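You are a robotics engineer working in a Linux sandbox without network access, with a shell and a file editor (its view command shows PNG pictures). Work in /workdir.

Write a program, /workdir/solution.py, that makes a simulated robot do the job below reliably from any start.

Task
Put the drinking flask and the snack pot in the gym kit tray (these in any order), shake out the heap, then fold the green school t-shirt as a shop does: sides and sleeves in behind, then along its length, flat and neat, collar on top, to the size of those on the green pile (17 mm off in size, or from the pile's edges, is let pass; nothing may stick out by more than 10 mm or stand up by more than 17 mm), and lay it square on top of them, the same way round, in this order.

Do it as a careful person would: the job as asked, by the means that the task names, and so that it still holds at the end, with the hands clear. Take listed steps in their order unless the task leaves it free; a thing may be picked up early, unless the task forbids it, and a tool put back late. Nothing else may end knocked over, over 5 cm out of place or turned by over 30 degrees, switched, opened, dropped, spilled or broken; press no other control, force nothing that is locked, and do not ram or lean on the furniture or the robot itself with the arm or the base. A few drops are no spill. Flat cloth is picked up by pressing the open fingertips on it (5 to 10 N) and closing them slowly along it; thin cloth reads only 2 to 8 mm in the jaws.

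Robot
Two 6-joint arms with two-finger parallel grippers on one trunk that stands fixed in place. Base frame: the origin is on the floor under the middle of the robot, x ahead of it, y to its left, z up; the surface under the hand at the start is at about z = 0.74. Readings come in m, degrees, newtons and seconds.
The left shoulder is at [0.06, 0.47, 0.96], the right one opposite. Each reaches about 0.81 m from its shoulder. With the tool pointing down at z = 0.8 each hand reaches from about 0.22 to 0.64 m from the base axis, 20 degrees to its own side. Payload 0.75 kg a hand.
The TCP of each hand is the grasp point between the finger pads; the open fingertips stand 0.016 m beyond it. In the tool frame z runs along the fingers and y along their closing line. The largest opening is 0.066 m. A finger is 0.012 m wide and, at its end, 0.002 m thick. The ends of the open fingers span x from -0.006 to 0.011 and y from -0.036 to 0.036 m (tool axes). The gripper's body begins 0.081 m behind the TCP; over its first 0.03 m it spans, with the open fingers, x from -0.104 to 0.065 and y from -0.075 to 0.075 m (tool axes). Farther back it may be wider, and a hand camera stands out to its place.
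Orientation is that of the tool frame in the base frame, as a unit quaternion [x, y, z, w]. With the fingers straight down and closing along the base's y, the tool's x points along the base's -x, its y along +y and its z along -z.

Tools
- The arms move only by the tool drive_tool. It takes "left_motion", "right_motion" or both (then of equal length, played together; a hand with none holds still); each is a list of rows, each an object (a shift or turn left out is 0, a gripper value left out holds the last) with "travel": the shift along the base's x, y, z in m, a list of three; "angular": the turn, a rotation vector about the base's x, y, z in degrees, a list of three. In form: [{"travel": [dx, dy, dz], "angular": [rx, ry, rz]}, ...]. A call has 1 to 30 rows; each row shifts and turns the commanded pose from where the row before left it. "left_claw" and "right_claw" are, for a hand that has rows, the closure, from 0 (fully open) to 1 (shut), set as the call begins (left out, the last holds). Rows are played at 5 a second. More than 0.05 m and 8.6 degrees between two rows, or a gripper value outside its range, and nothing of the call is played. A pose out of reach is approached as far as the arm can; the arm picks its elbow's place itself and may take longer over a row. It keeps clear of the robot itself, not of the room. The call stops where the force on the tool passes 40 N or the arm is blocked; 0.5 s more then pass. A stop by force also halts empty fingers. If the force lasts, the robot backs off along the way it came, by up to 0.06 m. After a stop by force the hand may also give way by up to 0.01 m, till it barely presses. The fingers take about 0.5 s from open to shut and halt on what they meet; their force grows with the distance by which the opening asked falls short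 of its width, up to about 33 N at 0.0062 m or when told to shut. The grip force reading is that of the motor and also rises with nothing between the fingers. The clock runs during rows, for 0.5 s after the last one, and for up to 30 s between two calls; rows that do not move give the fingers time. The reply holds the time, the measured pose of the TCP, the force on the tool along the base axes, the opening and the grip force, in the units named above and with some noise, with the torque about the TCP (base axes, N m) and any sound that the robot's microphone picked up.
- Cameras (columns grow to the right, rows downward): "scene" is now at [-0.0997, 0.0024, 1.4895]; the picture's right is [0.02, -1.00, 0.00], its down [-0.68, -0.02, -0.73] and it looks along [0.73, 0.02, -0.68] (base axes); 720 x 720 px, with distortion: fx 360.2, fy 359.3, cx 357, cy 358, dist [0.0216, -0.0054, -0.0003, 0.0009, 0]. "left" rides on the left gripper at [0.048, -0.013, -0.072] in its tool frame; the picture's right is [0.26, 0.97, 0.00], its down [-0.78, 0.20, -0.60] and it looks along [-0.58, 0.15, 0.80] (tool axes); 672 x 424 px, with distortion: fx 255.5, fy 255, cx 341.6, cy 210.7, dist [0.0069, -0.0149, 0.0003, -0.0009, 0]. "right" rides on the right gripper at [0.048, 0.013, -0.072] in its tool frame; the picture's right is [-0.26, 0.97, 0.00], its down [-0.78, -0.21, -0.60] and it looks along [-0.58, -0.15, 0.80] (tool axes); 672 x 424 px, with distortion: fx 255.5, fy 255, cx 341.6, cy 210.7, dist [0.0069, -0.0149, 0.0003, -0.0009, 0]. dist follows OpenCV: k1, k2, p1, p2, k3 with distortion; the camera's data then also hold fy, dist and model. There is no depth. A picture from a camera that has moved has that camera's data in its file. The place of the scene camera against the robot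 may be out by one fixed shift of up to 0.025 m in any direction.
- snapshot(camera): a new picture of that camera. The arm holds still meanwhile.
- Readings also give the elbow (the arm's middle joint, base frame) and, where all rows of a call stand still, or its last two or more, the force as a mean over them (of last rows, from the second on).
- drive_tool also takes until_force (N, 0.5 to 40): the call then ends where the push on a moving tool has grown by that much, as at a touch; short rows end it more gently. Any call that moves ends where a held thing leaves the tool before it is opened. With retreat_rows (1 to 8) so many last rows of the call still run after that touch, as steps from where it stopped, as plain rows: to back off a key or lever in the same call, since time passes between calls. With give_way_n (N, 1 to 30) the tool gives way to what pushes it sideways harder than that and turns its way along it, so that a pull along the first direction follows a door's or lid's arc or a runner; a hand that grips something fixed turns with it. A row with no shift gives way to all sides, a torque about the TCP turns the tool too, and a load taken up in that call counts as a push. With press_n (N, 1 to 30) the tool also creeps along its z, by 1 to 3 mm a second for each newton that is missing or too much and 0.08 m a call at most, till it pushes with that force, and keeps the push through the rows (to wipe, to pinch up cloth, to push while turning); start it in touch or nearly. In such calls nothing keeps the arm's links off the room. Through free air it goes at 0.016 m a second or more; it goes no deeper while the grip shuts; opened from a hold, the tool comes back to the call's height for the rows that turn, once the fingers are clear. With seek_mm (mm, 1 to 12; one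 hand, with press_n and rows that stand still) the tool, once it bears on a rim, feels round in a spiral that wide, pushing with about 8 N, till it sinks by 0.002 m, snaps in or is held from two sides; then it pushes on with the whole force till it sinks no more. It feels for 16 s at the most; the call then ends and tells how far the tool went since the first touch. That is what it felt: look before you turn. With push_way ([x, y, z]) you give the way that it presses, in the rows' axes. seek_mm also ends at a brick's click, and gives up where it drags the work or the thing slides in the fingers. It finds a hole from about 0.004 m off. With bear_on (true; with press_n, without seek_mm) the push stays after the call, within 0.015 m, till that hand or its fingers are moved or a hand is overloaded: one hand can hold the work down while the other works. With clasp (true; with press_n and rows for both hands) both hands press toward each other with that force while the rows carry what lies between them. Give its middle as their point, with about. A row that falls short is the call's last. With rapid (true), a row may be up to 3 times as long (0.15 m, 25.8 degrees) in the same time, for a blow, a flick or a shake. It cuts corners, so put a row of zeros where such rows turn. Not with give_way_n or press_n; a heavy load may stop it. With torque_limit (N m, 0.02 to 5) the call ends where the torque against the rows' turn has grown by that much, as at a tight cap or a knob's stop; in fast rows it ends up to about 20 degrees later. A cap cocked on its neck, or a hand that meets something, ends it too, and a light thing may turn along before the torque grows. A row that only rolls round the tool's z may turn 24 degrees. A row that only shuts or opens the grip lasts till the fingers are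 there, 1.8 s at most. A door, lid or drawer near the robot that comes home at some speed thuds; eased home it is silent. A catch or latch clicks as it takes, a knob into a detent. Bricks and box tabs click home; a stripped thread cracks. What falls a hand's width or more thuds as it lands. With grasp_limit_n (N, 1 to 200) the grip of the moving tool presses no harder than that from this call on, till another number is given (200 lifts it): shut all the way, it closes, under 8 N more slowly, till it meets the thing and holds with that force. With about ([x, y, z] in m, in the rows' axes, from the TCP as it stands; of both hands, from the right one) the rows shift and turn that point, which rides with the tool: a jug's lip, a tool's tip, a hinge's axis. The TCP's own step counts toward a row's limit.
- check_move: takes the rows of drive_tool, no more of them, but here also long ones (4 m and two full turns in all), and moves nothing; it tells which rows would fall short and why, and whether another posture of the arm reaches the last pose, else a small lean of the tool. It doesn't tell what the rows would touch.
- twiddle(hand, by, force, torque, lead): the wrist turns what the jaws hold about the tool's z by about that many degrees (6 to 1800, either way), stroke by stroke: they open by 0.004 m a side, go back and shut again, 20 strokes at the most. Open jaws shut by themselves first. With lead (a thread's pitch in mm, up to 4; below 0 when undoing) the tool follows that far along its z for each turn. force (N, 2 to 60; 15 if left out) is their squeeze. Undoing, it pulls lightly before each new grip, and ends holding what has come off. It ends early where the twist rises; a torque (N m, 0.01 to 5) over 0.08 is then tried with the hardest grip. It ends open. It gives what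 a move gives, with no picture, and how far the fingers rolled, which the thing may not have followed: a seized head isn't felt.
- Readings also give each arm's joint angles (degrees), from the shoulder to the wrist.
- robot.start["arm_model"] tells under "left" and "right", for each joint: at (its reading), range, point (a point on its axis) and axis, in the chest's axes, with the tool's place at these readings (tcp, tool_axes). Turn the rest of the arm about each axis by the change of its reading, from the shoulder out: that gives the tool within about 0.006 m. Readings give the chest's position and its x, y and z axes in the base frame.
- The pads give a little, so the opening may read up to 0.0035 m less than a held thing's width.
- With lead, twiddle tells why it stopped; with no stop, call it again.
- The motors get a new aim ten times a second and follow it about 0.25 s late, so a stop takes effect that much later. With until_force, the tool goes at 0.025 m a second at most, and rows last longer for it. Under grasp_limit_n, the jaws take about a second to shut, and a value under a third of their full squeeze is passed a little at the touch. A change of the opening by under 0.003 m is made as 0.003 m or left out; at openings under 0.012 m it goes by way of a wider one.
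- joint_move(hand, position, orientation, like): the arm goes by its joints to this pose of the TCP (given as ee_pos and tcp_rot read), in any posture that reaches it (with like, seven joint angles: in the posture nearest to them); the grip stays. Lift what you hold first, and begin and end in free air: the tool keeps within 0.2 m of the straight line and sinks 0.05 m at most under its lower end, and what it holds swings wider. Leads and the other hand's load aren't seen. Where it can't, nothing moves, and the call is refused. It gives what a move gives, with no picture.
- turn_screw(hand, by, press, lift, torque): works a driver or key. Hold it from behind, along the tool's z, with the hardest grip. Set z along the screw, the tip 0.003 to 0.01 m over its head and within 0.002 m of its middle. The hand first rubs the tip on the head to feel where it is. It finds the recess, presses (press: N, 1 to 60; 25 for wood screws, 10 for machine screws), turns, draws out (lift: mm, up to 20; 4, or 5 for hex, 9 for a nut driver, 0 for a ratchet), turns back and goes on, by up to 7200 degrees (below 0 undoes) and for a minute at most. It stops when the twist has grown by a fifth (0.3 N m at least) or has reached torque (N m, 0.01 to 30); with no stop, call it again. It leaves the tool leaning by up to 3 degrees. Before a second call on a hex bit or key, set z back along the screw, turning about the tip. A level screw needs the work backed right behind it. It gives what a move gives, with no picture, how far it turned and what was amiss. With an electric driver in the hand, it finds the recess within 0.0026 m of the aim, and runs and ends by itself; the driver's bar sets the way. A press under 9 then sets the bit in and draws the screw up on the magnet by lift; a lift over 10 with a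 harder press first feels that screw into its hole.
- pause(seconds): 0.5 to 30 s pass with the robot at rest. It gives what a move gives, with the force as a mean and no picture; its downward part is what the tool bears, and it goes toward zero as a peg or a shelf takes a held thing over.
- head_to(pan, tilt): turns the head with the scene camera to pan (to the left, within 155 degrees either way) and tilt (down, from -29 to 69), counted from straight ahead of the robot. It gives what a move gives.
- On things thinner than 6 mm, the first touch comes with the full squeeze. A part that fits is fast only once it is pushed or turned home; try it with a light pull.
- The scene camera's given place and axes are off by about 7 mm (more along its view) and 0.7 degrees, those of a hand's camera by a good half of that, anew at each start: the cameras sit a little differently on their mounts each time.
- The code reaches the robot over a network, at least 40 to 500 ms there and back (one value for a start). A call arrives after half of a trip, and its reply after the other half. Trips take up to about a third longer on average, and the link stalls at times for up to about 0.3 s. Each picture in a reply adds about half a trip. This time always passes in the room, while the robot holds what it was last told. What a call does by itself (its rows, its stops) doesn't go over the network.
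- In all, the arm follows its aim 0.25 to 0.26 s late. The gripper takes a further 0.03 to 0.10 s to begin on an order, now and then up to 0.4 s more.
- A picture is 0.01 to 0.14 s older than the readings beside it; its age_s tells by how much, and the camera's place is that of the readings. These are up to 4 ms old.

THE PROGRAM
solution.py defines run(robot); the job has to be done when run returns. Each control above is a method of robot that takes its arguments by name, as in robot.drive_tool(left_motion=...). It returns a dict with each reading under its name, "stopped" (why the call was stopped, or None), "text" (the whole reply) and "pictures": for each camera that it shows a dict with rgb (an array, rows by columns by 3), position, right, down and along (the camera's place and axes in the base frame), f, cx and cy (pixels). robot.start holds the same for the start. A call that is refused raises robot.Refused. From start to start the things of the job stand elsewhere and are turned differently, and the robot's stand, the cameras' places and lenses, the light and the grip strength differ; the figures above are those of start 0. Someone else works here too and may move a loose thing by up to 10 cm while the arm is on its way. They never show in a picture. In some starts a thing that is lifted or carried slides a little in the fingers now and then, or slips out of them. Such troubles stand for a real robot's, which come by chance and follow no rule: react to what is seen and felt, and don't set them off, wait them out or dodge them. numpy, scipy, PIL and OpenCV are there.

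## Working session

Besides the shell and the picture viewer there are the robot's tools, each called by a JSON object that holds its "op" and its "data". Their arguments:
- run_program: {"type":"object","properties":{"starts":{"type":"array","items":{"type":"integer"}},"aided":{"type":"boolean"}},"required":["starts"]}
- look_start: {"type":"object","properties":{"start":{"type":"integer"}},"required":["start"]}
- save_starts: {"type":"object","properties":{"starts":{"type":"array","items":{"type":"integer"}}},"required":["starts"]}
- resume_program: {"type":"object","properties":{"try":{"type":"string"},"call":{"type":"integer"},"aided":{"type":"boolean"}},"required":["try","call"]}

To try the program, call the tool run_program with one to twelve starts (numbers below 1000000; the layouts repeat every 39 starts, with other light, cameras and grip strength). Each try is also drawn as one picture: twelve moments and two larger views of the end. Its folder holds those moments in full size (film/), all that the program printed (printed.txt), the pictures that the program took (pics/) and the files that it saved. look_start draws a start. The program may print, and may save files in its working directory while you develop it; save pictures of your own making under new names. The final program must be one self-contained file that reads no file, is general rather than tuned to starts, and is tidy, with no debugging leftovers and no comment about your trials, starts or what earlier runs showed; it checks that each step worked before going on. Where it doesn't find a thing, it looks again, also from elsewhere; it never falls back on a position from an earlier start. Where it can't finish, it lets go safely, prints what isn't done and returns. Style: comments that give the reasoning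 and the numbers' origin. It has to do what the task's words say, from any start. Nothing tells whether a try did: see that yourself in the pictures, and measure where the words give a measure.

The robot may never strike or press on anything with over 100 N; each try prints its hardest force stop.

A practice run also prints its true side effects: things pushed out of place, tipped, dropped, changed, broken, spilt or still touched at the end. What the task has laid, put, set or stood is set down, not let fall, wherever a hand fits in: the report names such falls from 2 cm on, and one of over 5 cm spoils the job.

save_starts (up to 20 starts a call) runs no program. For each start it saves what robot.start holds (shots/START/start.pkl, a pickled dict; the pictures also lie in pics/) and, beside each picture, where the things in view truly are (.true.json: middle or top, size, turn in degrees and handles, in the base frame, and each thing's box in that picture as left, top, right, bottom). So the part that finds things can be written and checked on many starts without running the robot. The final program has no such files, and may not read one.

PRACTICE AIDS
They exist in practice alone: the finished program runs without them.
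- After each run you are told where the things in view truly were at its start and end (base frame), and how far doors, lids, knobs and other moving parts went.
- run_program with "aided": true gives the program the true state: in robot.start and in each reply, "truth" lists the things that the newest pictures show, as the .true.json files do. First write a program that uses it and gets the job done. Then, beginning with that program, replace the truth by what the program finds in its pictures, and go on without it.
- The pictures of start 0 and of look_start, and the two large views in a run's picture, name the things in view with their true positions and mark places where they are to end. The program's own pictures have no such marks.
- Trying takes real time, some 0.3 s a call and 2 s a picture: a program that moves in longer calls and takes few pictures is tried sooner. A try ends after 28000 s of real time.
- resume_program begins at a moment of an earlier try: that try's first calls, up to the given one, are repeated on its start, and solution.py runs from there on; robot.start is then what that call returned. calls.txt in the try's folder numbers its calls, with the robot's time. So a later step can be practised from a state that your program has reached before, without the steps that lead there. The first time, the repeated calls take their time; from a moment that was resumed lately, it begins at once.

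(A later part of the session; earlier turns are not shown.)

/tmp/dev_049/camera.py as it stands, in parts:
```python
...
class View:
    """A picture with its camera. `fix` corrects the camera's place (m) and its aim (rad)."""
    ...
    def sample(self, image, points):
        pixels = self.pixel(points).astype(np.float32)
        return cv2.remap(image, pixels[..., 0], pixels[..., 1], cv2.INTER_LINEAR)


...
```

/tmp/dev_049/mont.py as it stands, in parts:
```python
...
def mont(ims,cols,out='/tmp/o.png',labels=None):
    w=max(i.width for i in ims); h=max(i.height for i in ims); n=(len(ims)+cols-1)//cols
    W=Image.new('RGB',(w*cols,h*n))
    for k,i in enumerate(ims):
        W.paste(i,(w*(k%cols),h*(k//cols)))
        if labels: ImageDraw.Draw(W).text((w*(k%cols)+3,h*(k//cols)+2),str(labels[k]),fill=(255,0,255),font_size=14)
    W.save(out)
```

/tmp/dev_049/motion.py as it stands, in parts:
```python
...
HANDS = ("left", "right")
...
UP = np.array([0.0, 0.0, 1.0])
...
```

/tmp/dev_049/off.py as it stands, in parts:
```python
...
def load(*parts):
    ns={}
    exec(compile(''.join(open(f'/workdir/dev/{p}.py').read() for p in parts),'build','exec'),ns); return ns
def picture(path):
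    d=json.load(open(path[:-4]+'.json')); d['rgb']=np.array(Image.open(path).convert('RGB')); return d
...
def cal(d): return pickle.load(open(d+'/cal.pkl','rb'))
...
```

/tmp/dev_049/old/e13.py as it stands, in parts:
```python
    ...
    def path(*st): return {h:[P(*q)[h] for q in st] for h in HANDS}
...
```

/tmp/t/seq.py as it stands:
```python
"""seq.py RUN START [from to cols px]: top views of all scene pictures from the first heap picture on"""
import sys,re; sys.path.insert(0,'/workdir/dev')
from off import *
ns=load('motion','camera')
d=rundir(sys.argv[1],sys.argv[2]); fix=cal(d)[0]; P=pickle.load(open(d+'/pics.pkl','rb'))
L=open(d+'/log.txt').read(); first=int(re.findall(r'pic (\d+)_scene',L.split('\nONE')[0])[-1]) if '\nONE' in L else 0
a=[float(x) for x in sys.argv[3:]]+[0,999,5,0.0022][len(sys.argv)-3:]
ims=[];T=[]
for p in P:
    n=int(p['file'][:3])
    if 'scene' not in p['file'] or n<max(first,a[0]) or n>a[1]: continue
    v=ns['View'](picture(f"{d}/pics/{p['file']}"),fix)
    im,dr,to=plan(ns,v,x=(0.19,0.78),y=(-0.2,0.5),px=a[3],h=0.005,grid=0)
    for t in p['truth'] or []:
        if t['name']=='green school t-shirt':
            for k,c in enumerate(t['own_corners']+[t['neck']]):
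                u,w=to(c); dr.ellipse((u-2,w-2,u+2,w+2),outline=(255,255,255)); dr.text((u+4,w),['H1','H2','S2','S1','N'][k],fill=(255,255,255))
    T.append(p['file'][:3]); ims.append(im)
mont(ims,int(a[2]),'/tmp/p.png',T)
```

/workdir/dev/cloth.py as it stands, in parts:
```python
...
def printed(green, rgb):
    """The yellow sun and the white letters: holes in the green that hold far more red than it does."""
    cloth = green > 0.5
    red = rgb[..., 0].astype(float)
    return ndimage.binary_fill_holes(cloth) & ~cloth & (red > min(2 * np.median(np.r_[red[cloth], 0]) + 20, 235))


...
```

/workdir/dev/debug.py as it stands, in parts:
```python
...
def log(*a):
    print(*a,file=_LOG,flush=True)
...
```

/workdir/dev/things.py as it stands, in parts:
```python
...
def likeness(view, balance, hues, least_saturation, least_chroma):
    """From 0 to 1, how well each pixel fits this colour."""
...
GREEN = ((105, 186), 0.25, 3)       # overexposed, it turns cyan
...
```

```bash
cd /workdir; for s in 7 16 24 27 28 29; do echo "=== $s"; awk '/^PACKET/{f=1} f' runs/051_start$s/log.txt | grep -v '  pic\|  sun\|press_on\|inspect\|PACKET\|END \|LAID shirt' | cut -c1-170; done
```

```text
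=== 7
  locate pile [ 0.37  -0.289 -0.84 ] q=0.64 err [-8.  8.]
[3595|424.5] push_pile    R [ 0.367 -0.415  0.764] e=[ 0 -2  9] l=26 F=[ 2 -1  4] w=66.0
[3597|427.1] press        R [ 0.367 -0.415  0.752] e=[-1 -1 -3] l=26 F=[ 1 -1  5] w=66.0
[3601|430.7] push_pile    R [ 0.374 -0.327  0.764] e=[  4 -14   2] l=26 F=[-5 -8 12] w=66.0
[3604|433.7] push_pile    R [ 0.328 -0.519  0.953] e=[-2  1 -7] l=2 F=[ 2  0 -6] w=66.0
  locate pile [ 0.37  -0.222  3.42 ] q=0.63 err [-6.  4.]
[3632|441.3] press        L [0.475 0.092 0.745] e=[-1 -1 -1] l=12 F=[-7  6 12] w=54.5 R [ 0.495 -0.074  0.748] e=[-1 -5 -1] l=13 F=[-10 -10   8] w=53.8
[3645|443.1] grip         L [0.476 0.086 0.747] e=[ 0 -7  6] l=13 F=[-4  3  8] w=5.0 R [ 0.494 -0.067  0.749] e=[-2  2  6] l=13 F=[0 1 8] w=2.6
[3705|450.7] lay_on_pile  L [ 0.306 -0.15   0.809] e=[-1 -3 -3] l=22 F=[ 2 -6  1] w=4.6 R [ 0.317 -0.31   0.811] e=[-2 -1 -1] l=22 F=[ 8  4 -4] w=2.3
STEER -0.0294 -0.0056 0.3
[3722|452.4] lay_on_pile  L [ 0.279 -0.154  0.797] e=[  2   0 -11] l=20 F=[-5  8 -1] w=4.6 R [ 0.287 -0.317  0.807] e=[-3  1  1] l=22 F=[ 8  5 -5] w=2.3
STEER 0.001 0.0002 1.5
[3734|453.6] grip         L [ 0.277 -0.153  0.794] e=[  0   1 -14] l=20 F=[  6 -16  -1] w=21.5 R [ 0.286 -0.318  0.806] e=[-4  0  1] l=22 F=[ 4  1 -4] w=22.1
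[3744|455.4] lay_on_pile  L [ 0.249 -0.131  0.86 ] e=[ -2   0 -27] l=19 F=[ 0 -1 -6] w=21.5 R [ 0.262 -0.345  0.884] e=[-6 -1 -1] l=22 F=[ 0  2 -6] w=22.1
[3748|459.4] lay_on_pile  L [0.379 0.098 0.859] e=[ -1  -2 -11] l=34 F=[ 8 -8 -5] w=66.0 R [ 0.327 -0.519  0.96 ] e=[-3  1  0] l=1 F=[-6  1 -4] w=65.7
[3752|462.8] park         L [0.328 0.394 0.956] e=[-2 -6 -4] l=1 F=[ 0 -1 -6] w=66.0 R [ 0.325 -0.422  0.96 ] e=[-5 -2  0] l=1 F=[-5 -1 -3] w=65.7
CHECK print 1387 [0.002 0.005] 3.9 beyond [-0.022 -0.004 -0.013 -0.005]
LAID pile [([0.373, -0.227, 0.777], -86.0), ([0.388, -0.231, 0.756], -90.0)]
[3760|467.8] push_pile    R [ 0.357 -0.103  0.747] e=[-5 -6 -8] l=25 F=[ 6 10 -4] w=65.7
[3762|470.4] press        R [ 0.358 -0.101  0.737] e=[ -4  -4 -18] l=25 F=[-3 -4  4] w=65.7
[3780|474.0] push_pile    R [ 0.36  -0.193  0.747] e=[-7 -4 -6] l=25 F=[ 6  9 -6] w=65.7
[3789|477.6] push_pile    R [ 0.327 -0.522  0.958] e=[-3 -2 -2] l=2 F=[ 2 -2 -5] w=65.7
BACK [ 0.007 -0.064  1.009] of 0.067
[3795|481.9] park         R [ 0.33  -0.422  0.962] e=[ 0 -2  2] l=1 F=[8 2 1] w=65.7
=== 16
  locate pile [ 0.375 -0.307 -0.025] q=0.62 err [-10.   7.]
[1626|204.5] push_pile    R [ 0.371 -0.435  0.764] e=[-4 -4  9] l=26 F=[ 2 -1  3] w=66.0
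[1629|207.1] press        R [ 0.37  -0.435  0.753] e=[-5 -4 -2] l=26 F=[1 0 4] w=66.0
[1638|210.9] push_pile    R [ 0.371 -0.325  0.765] e=[ -5 -12   2] l=26 F=[-5 -6  7] w=66.0
[1643|214.0] push_pile    R [ 0.322 -0.521  0.953] e=[-8 -1 -7] l=2 F=[ 2  0 -6] w=66.0
  locate pile [ 0.375 -0.224 -2.355] q=0.57 err [-8.  3.]
[1713|221.8] press        L [0.497 0.119 0.744] e=[ 3  3 -4] l=13 F=[-6  5 12] w=54.6 R [ 0.475 -0.047  0.745] e=[-5 -6 -3] l=13 F=[-7 -7  8] w=53.7
[1745|223.7] grip         L [0.499 0.113 0.744] e=[ 5 -3  5] l=13 F=[ 4 -3  9] w=3.4 R [ 0.477 -0.044  0.746] e=[-3 -3  6] l=13 F=[ 0 -1  7] w=2.4
[1871|231.9] lay_on_pile  L [ 0.325 -0.139  0.801] e=[  1   3 -11] l=23 F=[-5  9  0] w=3.1 R [ 0.307 -0.311  0.813] e=[-7 -2  1] l=22 F=[ 8  3 -5] w=2.2
STEER -0.024 -0.0006 2.6
[1891|233.3] lay_on_pile  L [ 0.299 -0.142  0.797] e=[  3   6 -19] l=21 F=[-2  3 -3] w=3.1 R [ 0.289 -0.312  0.805] e=[-6 -3  1] l=22 F=[ 8  3 -4] w=2.2
STEER -0.008 -0.0009 0.3
[1912|234.4] lay_on_pile  L [ 0.291 -0.143  0.798] e=[  4   7 -26] l=20 F=[  8 -17  -4] w=3.1 R [ 0.281 -0.312  0.805] e=[-6 -3  1] l=22 F=[ 8  3 -4] w=2.2
STEER -0.002 0.0004 0.2
[1933|235.8] grip         L [ 0.29  -0.144  0.802] e=[  3   6 -21] l=20 F=[  9 -20  -2] w=22.1 R [ 0.281 -0.313  0.804] e=[-6 -4  2] l=22 F=[ 6  2 -2] w=22.3
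[1948|237.7] lay_on_pile  L [ 0.267 -0.119  0.876] e=[  3   5 -27] l=19 F=[ 1 -1 -6] w=22.1 R [ 0.253 -0.336  0.881] e=[-9 -4 -2] l=22 F=[ 0  1 -7] w=22.3
[1952|241.5] lay_on_pile  L [0.381 0.102 0.858] e=[  1   2 -12] l=34 F=[ 9 -6 -3] w=65.6 R [ 0.322 -0.521  0.962] e=[-8 -1  2] l=1 F=[-6  2 -3] w=65.6
[1958|244.9] park         L [0.327 0.399 0.954] e=[-3 -1 -6] l=1 F=[-1 -1 -6] w=65.6 R [ 0.323 -0.425  0.961] e=[-7 -5  1] l=0 F=[-3 -1 -2] w=65.6
CHECK print 1121 [-0.003  0.006] 2.6 beyond [-0.019  0.003 -0.011  0.001]
LAID pile [([0.382, -0.227, 0.777], -92.0), ([0.394, -0.234, 0.756], -91.0)]
[1970|249.8] push_pile    R [ 0.375 -0.103  0.759] e=[-5 -4  4] l=25 F=[2 2 3] w=65.6
[1987|252.4] press        R [ 0.374 -0.104  0.74 ] e=[ -5  -4 -15] l=24 F=[2 3 4] w=65.6
[2035|256.2] push_pile    R [ 0.365 -0.21   0.749] e=[-10  -4  -8] l=26 F=[ 8 11 -6] w=65.6
[2051|259.6] push_pile    R [ 0.327 -0.523  0.958] e=[-3 -3 -2] l=1 F=[ 8 -1  0] w=65.6
BACK [-0.006 -0.081 -5.86 ] of 0.083
[2060|264.0] park         R [ 0.327 -0.423  0.962] e=[-3 -3  2] l=1 F=[8 2 2] w=65.6
=== 24
  locate pile [ 0.376 -0.322  3.324] q=0.59 err [-3.  1.]
[2021|210.9] push_pile    R [ 0.382 -0.449  0.763] e=[-1 -3  8] l=26 F=[1 0 4] w=65.8
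[2025|213.6] press        R [ 0.381 -0.449  0.75 ] e=[-2 -3 -5] l=26 F=[ 0 -1  4] w=65.8
[2034|217.9] push_pile    R [ 0.369 -0.318  0.757] e=[-6 -5 -3] l=26 F=[ 0 -1 -2] w=65.8
[2043|220.9] push_pile    R [ 0.327 -0.521  0.955] e=[-3 -1 -5] l=2 F=[ 1  1 -6] w=65.8
  locate pile [ 0.367 -0.223 12.652] q=0.65 err [-2.  0.]
[2091|229.2] press        L [0.493 0.126 0.744] e=[-2  4  3] l=12 F=[-14  10  11] w=54.6 R [ 0.485 -0.044  0.748] e=[ -1 -10  -1] l=12 F=[-16 -16   9] w=54.3
[2116|231.1] grip         L [0.495 0.119 0.746] e=[ 0 -3  6] l=13 F=[-3  2  7] w=5.5 R [ 0.484 -0.036  0.75 ] e=[-1 -2  7] l=13 F=[0 0 6] w=4.9
[2227|239.1] lay_on_pile  L [ 0.297 -0.156  0.81 ] e=[-1  0 -2] l=23 F=[-5 12  1] w=5.2 R [ 0.325 -0.317  0.813] e=[-3  0  1] l=22 F=[ 8  5 -4] w=4.4
STEER -0.0349 0.0081 0.9
[2264|240.8] lay_on_pile  L [ 0.264 -0.154  0.797] e=[  3   3 -10] l=21 F=[  9 -23  -2] w=5.2 R [ 0.292 -0.318  0.808] e=[-2  0  4] l=22 F=[ 8  6 -4] w=4.4
STEER 0.0012 -0.0002 1.1
[2295|242.2] grip         L [ 0.261 -0.152  0.795] e=[  0   5 -11] l=20 F=[-2  6 -1] w=22.4 R [ 0.292 -0.322  0.807] e=[-2 -4  4] l=22 F=[ 6  2 -3] w=22.4
[2317|244.0] lay_on_pile  L [ 0.229 -0.131  0.861] e=[ -3   6 -25] l=19 F=[ 0 -3 -6] w=22.1 R [ 0.27  -0.351  0.883] e=[-5 -5  0] l=22 F=[ 0  2 -7] w=22.4
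[2324|248.2] lay_on_pile  L [0.378 0.102 0.861] e=[-2  2 -9] l=35 F=[ 8 -7 -5] w=66.0 R [ 0.328 -0.522  0.963] e=[-2 -2  3] l=1 F=[-7  1 -4] w=66.0
[2331|251.7] park         L [0.328 0.399 0.958] e=[-2 -1 -2] l=1 F=[ 2 -1 -4] w=66.0 R [ 0.327 -0.425  0.963] e=[-3 -5  3] l=1 F=[-6 -2 -3] w=66.0
CHECK print 1296 [0.003 0.001] -0.9 beyond [-0.024 -0.003 -0.012  0.008]
LAID pile [([0.362, -0.226, 0.777], -79.0), ([0.381, -0.216, 0.753], -79.0)]
[2346|256.5] push_pile    R [ 0.339 -0.105  0.762] e=[-1 -4  7] l=24 F=[2 1 2] w=66.0
[2350|259.1] press        R [ 0.339 -0.106  0.743] e=[ -1  -5 -12] l=24 F=[0 1 4] w=66.0
[2401|263.4] push_pile    R [ 0.36  -0.225  0.752] e=[-7 -4 -7] l=25 F=[ 7 10 -6] w=66.0
[2417|266.8] push_pile    R [ 0.329 -0.522  0.957] e=[-1 -2 -3] l=2 F=[ 5 -1 -4] w=66.0
BACK [ 0.03  -0.093  6.576] of 0.099
[2427|271.4] park         R [ 0.331 -0.421  0.962] e=[ 1 -1  2] l=1 F=[9 2 2] w=66.0
=== 27
  locate pile [ 0.386 -0.295  0.943] q=0.60 err [-4.  6.]
[1629|198.0] push_pile    R [ 0.389 -0.418  0.762] e=[1 2 7] l=25 F=[ 2 -2  3] w=66.0
[1635|200.7] press        R [ 0.389 -0.417  0.751] e=[ 0  2 -4] l=25 F=[-3 -1  9] w=65.5
[1650|204.5] push_pile    R [ 0.393 -0.327  0.763] e=[  6 -14   2] l=25 F=[ -5 -12  14] w=66.0
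[1658|207.7] push_pile    R [ 0.328 -0.516  0.952] e=[-2  4 -8] l=1 F=[ 1  0 -6] w=66.0
  locate pile [ 0.383 -0.226  4.714] q=0.64 err [-2.  3.]
[1728|217.5] press        L [0.497 0.117 0.746] e=[2 2 1] l=13 F=[-7  6 12] w=54.5 R [ 0.483 -0.044  0.748] e=[ 0  2 -2] l=14 F=[-1 -1 12] w=54.5
[1768|219.5] grip         L [0.495 0.109 0.747] e=[ 0 -7  6] l=14 F=[-6  3  9] w=6.7 R [ 0.484 -0.039  0.75 ] e=[1 7 6] l=14 F=[-1  0  8] w=7.5
[1914|227.8] lay_on_pile  L [ 0.321 -0.152  0.794] e=[  5   5 -18] l=25 F=[ 4 -7 -2] w=5.7 R [ 0.333 -0.309  0.81 ] e=[ 0  3 -2] l=23 F=[10  3 -4] w=6.5
STEER -0.0309 0.002 2.0
[1946|229.7] lay_on_pile  L [ 0.284 -0.156  0.797] e=[  2   6 -26] l=22 F=[  4 -11  -6] w=5.3 R [ 0.303 -0.312  0.807] e=[-2  3  0] l=23 F=[ 8  4 -3] w=6.5
STEER 0.001 -0.0001 -0.7
[1974|231.7] grip         L [ 0.284 -0.155  0.8  ] e=[  1   6 -22] l=22 F=[  8 -17  -3] w=22.2 R [ 0.304 -0.313  0.807] e=[-1  2  1] l=23 F=[ 1  0 -2] w=22.5
[1992|233.6] lay_on_pile  L [ 0.255 -0.135  0.874] e=[  0   4 -28] l=20 F=[ 1 -2 -6] w=22.2 R [ 0.279 -0.34   0.881] e=[-4  2 -5] l=23 F=[ 0  0 -7] w=22.5
[1997|237.8] lay_on_pile  L [0.381 0.103 0.858] e=[  1   3 -12] l=34 F=[10 -7 -5] w=66.0 R [ 0.327 -0.515  0.958] e=[-3  5 -2] l=1 F=[-7  2 -4] w=65.8
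[2004|241.6] park         L [0.328 0.399 0.955] e=[-2 -1 -5] l=2 F=[ 1  0 -5] w=66.0 R [ 0.327 -0.42   0.958] e=[-3  0 -2] l=1 F=[-6 -1 -2] w=65.8
CHECK print 1230 [ 0.001 -0.002] -1.2 beyond [-0.017 -0.008 -0.012 -0.002]
LAID pile [([0.384, -0.23, 0.777], -85.0), ([0.399, -0.23, 0.756], -87.0)]
[2015|247.0] push_pile    R [ 0.371 -0.1    0.752] e=[-2  2 -3] l=25 F=[5 7 0] w=65.8
[2019|249.8] press        R [ 0.372 -0.1    0.74 ] e=[ -1   2 -15] l=25 F=[-1  1  9] w=65.8
[2049|253.6] push_pile    R [ 0.375 -0.192  0.745] e=[ -5   2 -11] l=26 F=[ 8 12 -5] w=65.8
[2066|257.3] push_pile    R [ 0.332 -0.518  0.956] e=[ 2  2 -4] l=1 F=[ 5 -1 -2] w=65.8
BACK [ 0.006 -0.059  0.98 ] of 0.069
[2078|262.5] park         R [ 0.331 -0.416  0.957] e=[ 1  4 -3] l=1 F=[9 3 2] w=65.8
=== 28
  locate pile [ 0.378 -0.311 -1.949] q=0.55 err [-4.  0.]
[1605|200.3] push_pile    R [ 0.372 -0.438  0.765] e=[-2 -2 10] l=26 F=[ 2 -1  4] w=65.5
[1608|202.9] press        R [ 0.37  -0.437  0.752] e=[-4 -2 -3] l=26 F=[-1  0  4] w=65.5
[1617|206.9] push_pile    R [ 0.377 -0.327  0.765] e=[ -2 -13   2] l=26 F=[-6 -8 11] w=65.5
[1624|209.9] push_pile    R [ 0.325 -0.519  0.954] e=[-5  1 -6] l=2 F=[ 1  0 -6] w=65.5
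  locate pile [ 0.384 -0.235 -3.72 ] q=0.67 err [-5. -2.]
[1631|213.1] push_pile    R [ 0.373 -0.36   0.758] e=[-3 -1  3] l=26 F=[2 0 4] w=65.5
[1637|215.7] press        R [ 0.373 -0.36   0.752] e=[-3 -1 -3] l=26 F=[-1  0  4] w=65.2
[1643|218.3] push_pile    R [ 0.372 -0.32   0.764] e=[-6 -6  2] l=26 F=[-6 -5  6] w=65.5
[1648|221.2] push_pile    R [ 0.324 -0.519  0.956] e=[-6  1 -4] l=2 F=[ 1  0 -6] w=65.5
  locate pile [ 0.387 -0.227 -5.085] q=0.69 err [-6. -1.]
[1700|228.9] press        L [0.478 0.116 0.746] e=[-6  3  4] l=12 F=[-8  6 10] w=53.6 R [ 0.478 -0.058  0.743] e=[-5 -5 -3] l=13 F=[-10  -9  11] w=54.4
[1732|230.7] grip         L [0.481 0.112 0.748] e=[-3 -1  7] l=13 F=[-2  2 10] w=8.3 R [ 0.479 -0.054  0.743] e=[-3 -1  4] l=13 F=[7 6 5] w=2.5
[1877|239.0] lay_on_pile  L [ 0.332 -0.14   0.799] e=[ -8   3 -13] l=25 F=[  7 -14  -1] w=4.3 R [ 0.316 -0.314  0.815] e=[-5  1  3] l=22 F=[ 9  4 -4] w=2.2
STEER -0.025 -0.0005 -1.1
[1903|240.3] lay_on_pile  L [ 0.31  -0.136  0.8  ] e=[ -7   4 -18] l=22 F=[  5 -10  -3] w=4.3 R [ 0.291 -0.31   0.806] e=[-4  1  4] l=22 F=[ 8  4 -3] w=2.2
STEER -0.0008 -0.0011 -0.0
[1926|241.6] grip         L [ 0.31  -0.135  0.799] e=[ -7   5 -17] l=22 F=[  7 -12   0] w=22.3 R [ 0.291 -0.311  0.805] e=[-4 -1  4] l=22 F=[ 6  2 -1] w=22.3
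[1942|243.4] lay_on_pile  L [ 0.29  -0.106  0.871] e=[ -4   6 -25] l=19 F=[ 2 -2 -6] w=22.3 R [ 0.26  -0.335  0.882] e=[-7 -2  1] l=22 F=[ 0  1 -6] w=22.3
[1946|247.3] lay_on_pile  L [0.374 0.102 0.861] e=[-6  2 -9] l=34 F=[10 -6 -4] w=65.9 R [ 0.325 -0.518  0.963] e=[-5  2  3] l=1 F=[-7  1 -4] w=65.9
[1952|250.6] park         L [0.325 0.4   0.956] e=[-5  0 -4] l=1 F=[ 1  0 -6] w=65.9 R [ 0.325 -0.422  0.963] e=[-5 -2  3] l=1 F=[-7 -2 -3] w=65.9
CHECK print 1373 [0.003 0.004] 7.1 beyond [-0.014 -0.002 -0.008  0.001]
LAID pile [([0.389, -0.225, 0.777], -97.0), ([0.398, -0.236, 0.756], -96.0)]
[1964|255.4] push_pile    R [ 0.396 -0.106  0.759] e=[-2 -2  4] l=24 F=[2 2 3] w=65.9
[1979|258.0] press        R [ 0.395 -0.106  0.742] e=[ -2  -3 -13] l=24 F=[-5 -7  7] w=65.9
[2025|261.7] push_pile    R [ 0.38  -0.214  0.748] e=[-8 -4 -9] l=26 F=[ 9 10 -5] w=65.9
[2040|265.2] push_pile    R [ 0.329 -0.522  0.959] e=[-1 -2 -1] l=1 F=[ 8 -2  0] w=65.9
BACK [-0.02  -0.086 -7.598] of 0.083
[2050|269.5] park         R [ 0.328 -0.421  0.959] e=[-2 -1 -1] l=1 F=[8 2 2] w=65.9
=== 29
  locate pile [ 0.371 -0.302  2.604] q=0.59 err [-5. 11.]
[1666|189.8] push_pile    R [ 0.376 -0.426  0.76 ] e=[-1  0  5] l=26 F=[ 2 -1  4] w=65.3
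[1670|192.5] press        R [ 0.375 -0.425  0.748] e=[-2  1 -7] l=26 F=[ 1 -2  5] w=65.3
[1679|196.3] push_pile    R [ 0.376 -0.327  0.761] e=[  4 -13   4] l=26 F=[-4 -9 11] w=65.3
[1686|199.4] push_pile    R [ 0.326 -0.518  0.954] e=[-4  2 -6] l=2 F=[ 1  0 -6] w=65.3
  locate pile [ 0.364 -0.217  4.448] q=0.44 err [-4.  6.]
[1761|208.4] press        L [0.481 0.109 0.747] e=[-3  7  0] l=12 F=[-13  12  11] w=55.0 R [ 0.492 -0.061  0.746] e=[-4 -1 -4] l=13 F=[-10  -9   8] w=54.2
[1798|210.2] grip         L [0.482 0.102 0.749] e=[-2  0  7] l=13 F=[-3  1  6] w=4.7 R [ 0.492 -0.054  0.748] e=[-4  6  7] l=14 F=[2 3 7] w=4.7
[1941|218.4] lay_on_pile  L [ 0.306 -0.133  0.798] e=[  1   8 -14] l=20 F=[ 11 -23  -1] w=4.3 R [ 0.317 -0.302  0.813] e=[-4  2  1] l=23 F=[ 8  5 -5] w=4.0
STEER -0.043 -0.0076 2.1
[1975|220.3] lay_on_pile  L [ 0.264 -0.148  0.8  ] e=[  4  10 -19] l=19 F=[ 0  3 -4] w=4.3 R [ 0.279 -0.314  0.806] e=[-4  2  2] l=22 F=[ 8  3 -5] w=4.0
STEER -0.0022 -0.0018 0.8
[2000|221.7] grip         L [ 0.257 -0.149  0.802] e=[ -3   9 -16] l=19 F=[ 2 -8  0] w=22.2 R [ 0.28  -0.315  0.806] e=[-3  0  3] l=22 F=[ 6  1 -1] w=22.0
[2016|223.6] lay_on_pile  L [ 0.231 -0.129  0.874] e=[ -2   7 -24] l=19 F=[ 0  0 -6] w=22.2 R [ 0.253 -0.343  0.882] e=[-7  0 -1] l=22 F=[ 0  1 -7] w=22.0
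[2021|227.6] lay_on_pile  L [0.378 0.104 0.864] e=[-2  4 -6] l=35 F=[ 8 -7 -4] w=65.5 R [ 0.325 -0.518  0.961] e=[-5  2  1] l=1 F=[-8  1 -3] w=66.0
[2027|231.1] park         L [0.326 0.401 0.959] e=[-4  1 -1] l=1 F=[ 0  0 -6] w=65.5 R [ 0.324 -0.421  0.961] e=[-6 -1  1] l=0 F=[-7 -2 -2] w=66.0
CHECK print 1293 [0.004 0.003] 0.0 beyond [-0.034 -0.006 -0.012 -0.005]
LAID pile [([0.367, -0.223, 0.777], -83.0), ([0.382, -0.226, 0.756], -86.0)]
[2039|236.2] push_pile    R [ 0.348 -0.095  0.752] e=[-6 -2 -3] l=25 F=[ 5  9 -2] w=66.0
[2042|238.8] press        R [ 0.349 -0.095  0.739] e=[ -5  -2 -16] l=24 F=[0 0 5] w=65.8
[2082|242.9] push_pile    R [ 0.353 -0.202  0.749] e=[-9 -1 -6] l=25 F=[ 7 12 -6] w=66.0
[2098|246.3] push_pile    R [ 0.325 -0.519  0.959] e=[-5  1 -1] l=1 F=[ 3  0 -4] w=66.0
BACK [ 4.000e-03 -7.500e-02 -4.467e+00] of 0.084
[2110|251.2] park         R [ 0.327 -0.419  0.962] e=[-3  1  2] l=0 F=[8 2 3] w=66.0
```

```bash
cd /workdir; grep -B1 '^FLAT' runs/051_start64/log.txt | grep pic | cut -c1-16; grep -B2 -A9 MISSED runs/051_start25/log.txt | cut -c1-190; for d in runs/051_start*; do grep -H -B1 MISSED $d/log.txt | grep grip | cut -c1-200; done; grep -H "force on the tool" runs/051_start*/log.txt | cut -c1-200; python3 /tmp/t/seq.py 51 64 60 999 4 0.0018
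```

```text
  pic 097_scene.
  pic 112_scene.
  pic 124_scene.
  pic 136_scene.
  pic 148_scene.
[1607|207.2] press        L [0.259 0.137 0.743] e=[-7  7 -1] l=12 F=[-4  6  7] w=50.5 R [ 0.25  -0.03   0.744] e=[-3  4  6] l=13 F=[-1 -6 13] w=51.0
[1629|209.2] grip         L [0.261 0.136 0.743] e=[-6  6  4] l=12 F=[-1  2  1] w=0.0 R [ 0.252 -0.028  0.744] e=[-1  6  4] l=14 F=[0 0 8] w=3.8
MISSED ['left']
[1639|210.1] take_hold    L [0.256 0.141 0.761] e=[-5  6 -2] l=12 F=[ 4 -6 -7] w=0.0
[1652|211.5] grip         L [0.255 0.142 0.761] e=[-5  7 -1] l=12 F=[ 3 -5 -6] w=30.0
[1679|213.2] press_on     L [0.261 0.134 0.777] e=[-4  4  7] l=12 F=[ 1 -2  4] w=55.0
[1694|214.6] press_on     L [0.261 0.135 0.745] e=[-9  8  4] l=12 F=[-4  6  4] w=55.0
[1715|216.3] press        L [0.262 0.134 0.744] e=[-8  8  3] l=12 F=[-6  7  5] w=55.4
[1744|218.3] grip         L [0.263 0.134 0.744] e=[-6  7  5] l=12 F=[-3  6  1] w=0.0
MISSED ['left']
[1756|219.2] take_hold    L [0.26  0.138 0.762] e=[-3  5 -1] l=12 F=[ 6 -7 -6] w=0.0
[1772|220.6] grip         L [0.258 0.14  0.762] e=[-6  6  0] l=11 F=[ 6 -7 -5] w=30.0
[1791|222.3] press_on     L [0.265 0.13  0.78 ] e=[-3  3 10] l=12 F=[ 2 -2  3] w=60.1
[1805|223.7] press_on     L [0.264 0.131 0.746] e=[-7  7  8] l=12 F=[-2  4  4] w=60.1
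[1826|225.4] press        L [0.264 0.131 0.744] e=[-7  6  6] l=12 F=[-4  5  5] w=60.2
[1854|227.4] grip         L [0.265 0.129 0.744] e=[-6  5  6] l=12 F=[-2  3  4] w=3.8
[1874|229.0] fold_length  L [0.258 0.137 0.801] e=[-7  4  1] l=23 F=[ 6 -7 -5] w=3.6 R [ 0.247 -0.031  0.79 ] e=[ -5   0 -10] l=24 F=[ 5 10 -5] w=3.6
  pic 150_scene.png [[0.626, 0.062, 0.751], [0.619, 0.033, 0.754], [0.277, 0.098, 0.778], [0.301, 0.041, 0.767]] [0.228, 0.043, 0.809] open 0.49 top 0.816
HEM [ 0.625  0.028 -4.216] half 0.082
runs/051_start23/log.txt-[2281|248.2] grip         L [0.48  0.155 0.74 ] e=[-6  2  2] l=13 F=[-9  5  6] w=0.0 R [ 0.469 -0.015  0.75 ] e=[-1  0  7] l=14 F=[ -9 -10   9] w=3.4
runs/051_start23/log.txt-[2425|256.8] grip         L [0.484 0.151 0.741] e=[-7  0  4] l=13 F=[-10   5   7] w=1.3
runs/051_start25/log.txt-[1629|209.2] grip         L [0.261 0.136 0.743] e=[-6  6  4] l=12 F=[-1  2  1] w=0.0 R [ 0.252 -0.028  0.744] e=[-1  6  4] l=14 F=[0 0 8] w=3.8
runs/051_start25/log.txt-[1744|218.3] grip         L [0.263 0.134 0.744] e=[-6  7  5] l=12 F=[-3  6  1] w=0.0
runs/051_start25/log.txt:[1990|248.8] push_pile    R [ 0.378 -0.386  0.759] e=[0 0 0] l=26 F=[1 0 0] w=65.9 stopped in row 12 (right hand): the force on the tool passed its limit at 40 N (the readings
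runs/051_start25/log.txt:TROUBLE a move was stopped: stopped in row 12 (right hand): the force on the tool passed its limit at 40 N (the readings are from after the stop); the commanded pose is now th
runs/051_start27/log.txt:[1452|182.4] grip         L [0.271 0.123 0.743] e=[0 0 0] l=12 F=[0 0 1] w=3.0 R [ 0.264 -0.038  0.747] e=[0 0 0] l=13 F=[2 2 3] w=3.5 stopped in row 2 (left hand): the force 
runs/051_start40/log.txt:[ 220| 76.3] grip         L [0.367 0.183 0.738] e=[0 0 0] l=1 F=[-3  2  2] w=4.2 stopped in row 6 (left hand): the force on the tool passed its limit at 40 N (the readings are
runs/051_start40/log.txt:[1807|220.3] grip         L [0.269 0.123 0.741] e=[0 0 0] l=12 F=[ 1 -1  2] w=4.2 R [ 0.262 -0.042  0.747] e=[0 0 0] l=13 F=[0 1 0] w=4.2 stopped in row 2 (left hand): the for
runs/051_start7/log.txt:[ 167| 59.8] grip         L [0.364 0.188 0.74 ] e=[0 0 0] l=1 F=[-6 10 23] w=6.9 stopped in row 4 (left hand): the force on the tool passed its limit at 43 N (the readings are 
```

View /tmp/p.png

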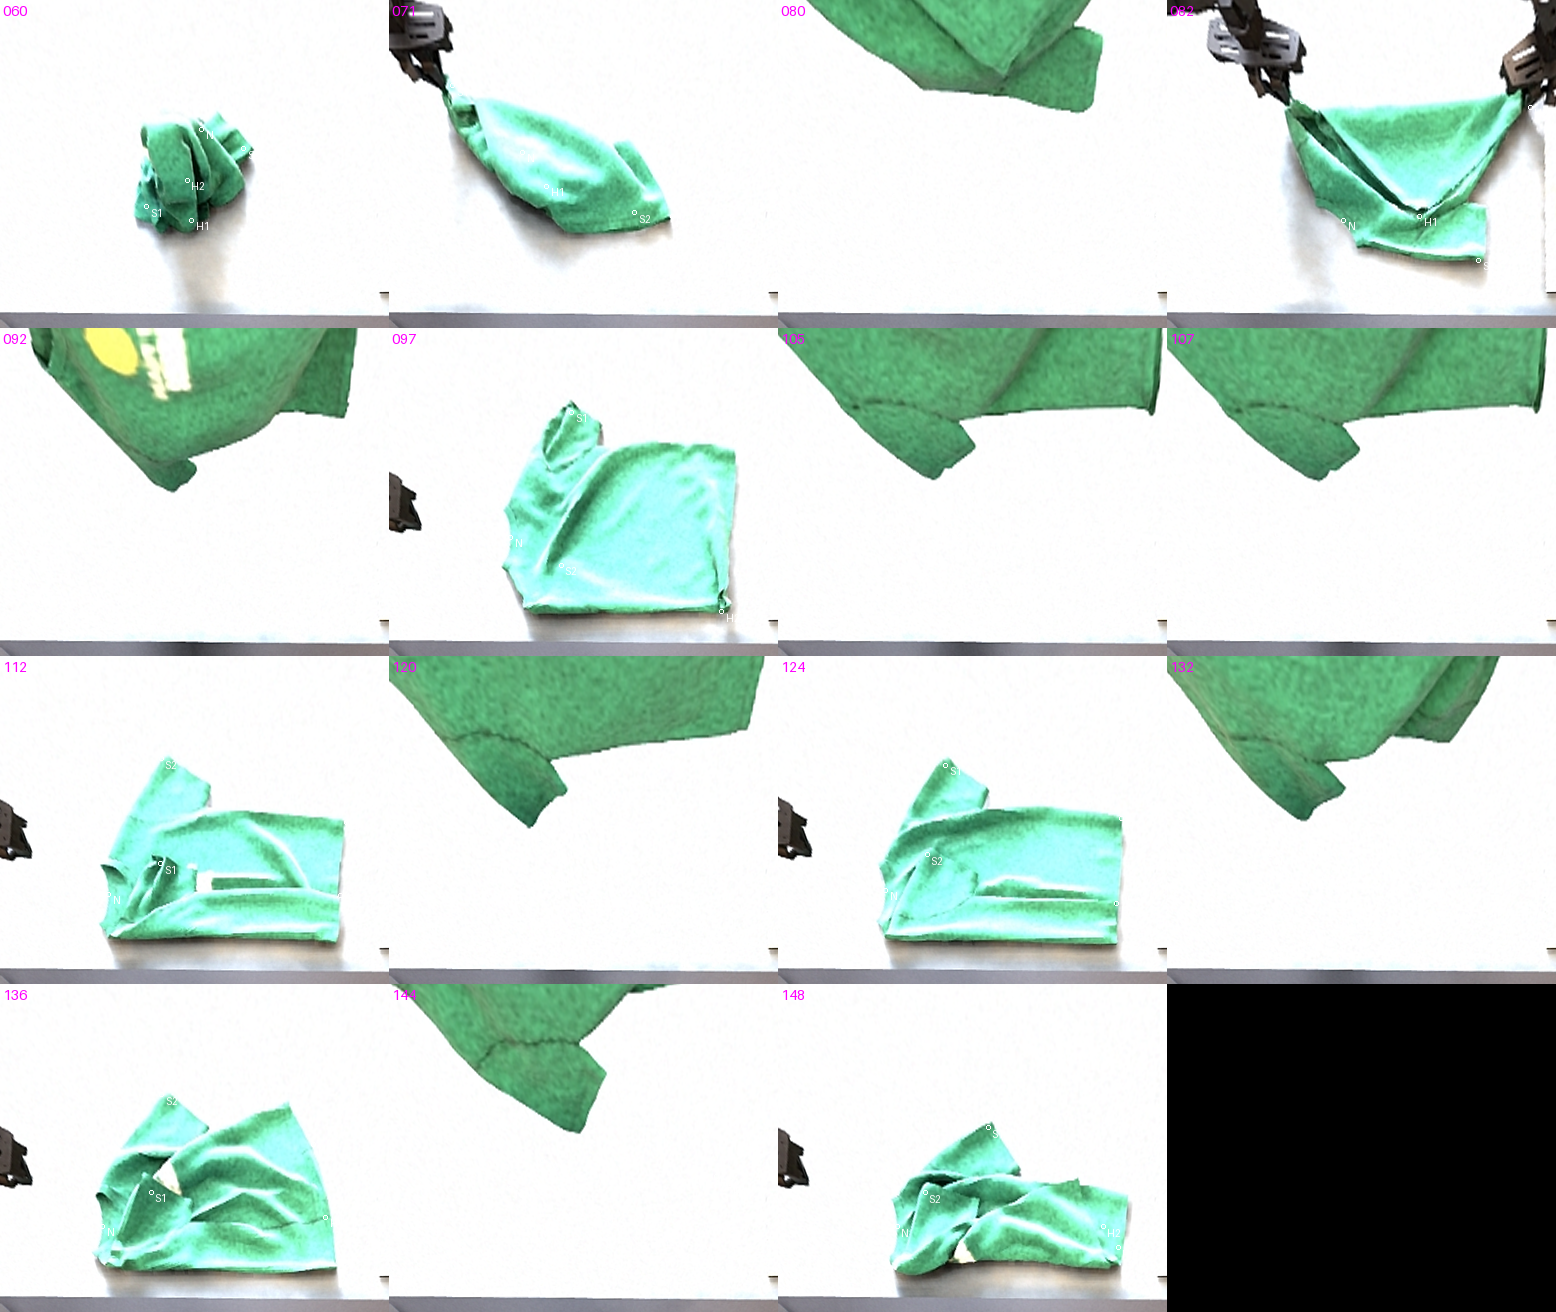

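```bash
cd /tmp/t; cat > edges.py <<'E'
"""edges.py RUN [starts]: true errors of the laid shirt in the frames of both pile shirts (mm, + = beyond the pile's edge)"""
import sys,glob,pickle,numpy as np,math
np.set_printoptions(suppress=True,linewidth=170)
for d in sorted(glob.glob('/workdir/runs/%03d_start*'%int(sys.argv[1]))):
    try: T=pickle.load(open(d+'/pics.pkl','rb'))[-1]['truth']
    except Exception: continue
    s=[t for t in T if t['name']=='green school t-shirt']; P=sorted([t for t in T if t['name']=='folded green t-shirt'],key=lambda t:-t['centre'][2])
    if not s or s[0]['centre'][2]<0.785 or not P: continue
    s=s[0]; o=d.split('start')[1].ljust(4)
    for p in P:
        a=math.radians(p['yaw']+90); R=np.array([[math.cos(a),-math.sin(a)],[math.sin(a),math.cos(a)]]); f=lambda q:(np.array(q)[...,:2]-p['centre'][:2])@R*1000
        c=f(s['corners']); n=f(s['neck']); near=c[c[:,0]<0]; far=c[c[:,0]>0]; near=near[np.argsort(-near[:,1])]; far=far[np.argsort(-far[:,1])]
        o+=' near %3.0f %3.0f neck+16 %3.0f left %3.0f %3.0f right %3.0f %3.0f'%(*(-near[:,0]-114.5),n[0]+16-114.5,near[0,1]-94.5,far[0,1]-94.5,-near[1,1]-94.5,-far[1,1]-94.5)
        if p is P[0]: o+=' sh %3.0f %3.0f L %3.0f W %3.0f top %2.0f own %3.0f |'%(*far[:,0],n[0]+16-near[:,0].min(),np.ptp(c[:,1]),(s['top_z']-0.788)*1000,np.abs(f(s['own_corners'])[:,1]).max())
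    print(o)
E
python3 edges.py 50; python3 edges.py 51; cat > face.py <<'E'
import sys,re,glob,os; sys.path.insert(0,'/workdir/dev')
from off import *
ns=load('motion','camera','things','bench','stow','cloth'); ns['log']=print
globals().update({k:ns[k] for k in ns if not k.startswith('__')})
ims=[];Ls=[]
for d in sorted(glob.glob('/workdir/runs/051_*')+glob.glob('/workdir/runs/046_*')):
    c=cal(d); L=open(d+'/log.txt').read().split('\n'); P={p['file']:p for p in pickle.load(open(d+'/pics.pkl','rb'))}; o=[]
    for i,l in enumerate(L):
        if l.startswith('FLAT'):
            j=max(k for k in range(i) if L[k].startswith('SAG')); f=L[j-1].split()[1]; r=P[f]['reply']
            tip={h:np.array(r[h+'_ee_pos'])+c[1][h]+Rotation.from_quat(r[h+'_tcp_rot']).apply(UP)*0.016 for h in HANDS}
            v=View(picture(f'{d}/pics/{f}'),c[0])
            share,drop=np.meshgrid(np.linspace(-0.1,1.1,200),np.arange(-0.05,0.4,0.002))
            sheet=tip['right']+(tip['left']-tip['right'])*share[...,None]-UP*drop[...,None]
            g=v.sample(likeness(v,c[2],*GREEN),sheet); rgb=v.sample(v.rgb,sheet)
            n=printed(g,rgb).sum(); o.append((l.split()[1][0],int(l.split()[-1]),int(n)))
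            ims.append(Image.fromarray(rgb[:,::-1]).resize((150,168))); Ls.append('%s %s %d'%(d.split('start')[1],l.split()[1][0],n))
    print(d[-12:],o)
mont(ims,10,'/tmp/p.png',Ls)
E
python3 face.py
```

```text
46   near   3   2 neck+16   4 left  -4   6 right   2   4 sh  85  97 L 236 W 199 top 33 own  79 | near  22   8 neck+16 -10 left -12  13 right   9  -4
16   near  -1 -10 neck+16   1 left  -9  16 right  -5  -3 sh  69 100 L 229 W 202 top 33 own  98 | near  11   5 neck+16 -12 left   3  25 right -17 -11
23   near -71 -57 neck+16  41 left  12  25 right  -0  -7 sh 102 145 L 213 W 214 top 35 own  44 | near -48 -30 neck+16  16 left  13  24 right  -2  -4
24   near  -9  -1 neck+16   7 left  -4   9 right -10   7 sh  92  98 L 235 W 205 top 32 own  77 | near  11  20 neck+16 -14 left  -7   6 right  -6  11
27   near  -5  -9 neck+16   2 left  -9   1 right  -2  -8 sh  82 102 L 226 W 188 top 33 own  76 | near  13   2 neck+16 -13 left -12   4 right   2 -12
28   near -10 -12 neck+16  15 left  -6  10 right  -4   6 sh  79 108 L 234 W 205 top 32 own  78 | near  -2   2 neck+16   3 left   4  13 right -13   4
29   near   5   0 neck+16  -8 left  -2   9 right  -8   4 sh  72  87 L 226 W 202 top 30 own  76 | near  22   8 neck+16 -20 left  -4  16 right  -6  -4
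40   near   4 -18 neck+16 -13 left -16  21 right  -6 -22 sh  62  91 L 221 W 204 top 47 own  57 | near  24 -10 neck+16 -28 left -19  30 right  -4 -34
7    near  -5 -16 neck+16   4 left  -3   5 right  -7  -0 sh  94  89 L 228 W 193 top 32 own  29 | near  15  -5 neck+16 -12 left  -6  12 right  -4  -8
/046_start10 [('F', 1247, 0), ('T', 0, 1321), ('F', 1244, 0), ('T', 0, 1461), ('F', 1276, 0), ('T', 0, 1241), ('T', 0, 1171), ('F', 1607, 0), ('T', 0, 1294), ('F', 1599, 0), ('T', 0, 1458)]
/046_start17 [('F', 1495, 0), ('T', 0, 1341), ('F', 1607, 0), ('T', 0, 1244)]
s/046_start2 [('F', 1167, 0), ('T', 0, 1201)]
/046_start37 [('F', 1203, 0), ('T', 0, 1281)]
/046_start40 [('F', 1397, 0), ('T', 0, 1360)]
/046_start42 [('F', 1023, 0), ('T', 0, 1137), ('F', 910, 0), ('T', 0, 1565), ('F', 598, 0), ('T', 0, 0)]
/046_start58 [('T', 0, 1476), ('F', 1115, 0), ('T', 0, 1538), ('F', 1293, 0), ('T', 0, 1345)]
s/046_start6 [('T', 0, 1667), ('F', 1125, 0), ('T', 0, 1257)]
/051_start16 [('T', 0, 1496), ('F', 1236, 0), ('T', 0, 1234)]
/051_start23 [('F', 1407, 0), ('T', 41, 1275)]
/051_start24 [('F', 1425, 0), ('T', 0, 1192)]
/051_start25 [('T', 0, 1451), ('F', 1100, 0), ('T', 0, 1314)]
/051_start26 [('F', 1463, 10), ('T', 0, 1441), ('T', 0, 1688), ('F', 1476, 0), ('T', 1, 1378)]
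/051_start27 [('F', 1351, 0), ('T', 0, 1190)]
/051_start28 [('T', 0, 1339), ('F', 1258, 0), ('T', 0, 1220)]
/051_start29 [('F', 1456, 0), ('T', 0, 1272)]
/051_start40 [('F', 1416, 0), ('T', 0, 1323)]
/051_start64 [('F', 264, 1571), ('F', 728, 0), ('F', 581, 1293), ('F', 531, 0), ('F', 301, 76)]
s/051_start7 [('F', 1342, 0), ('T', 0, 1476), ('F', 1037, 0), ('T', 0, 1183)]
s/051_start9 [('F', 1110, 0), ('T', 0, 1348)]
```

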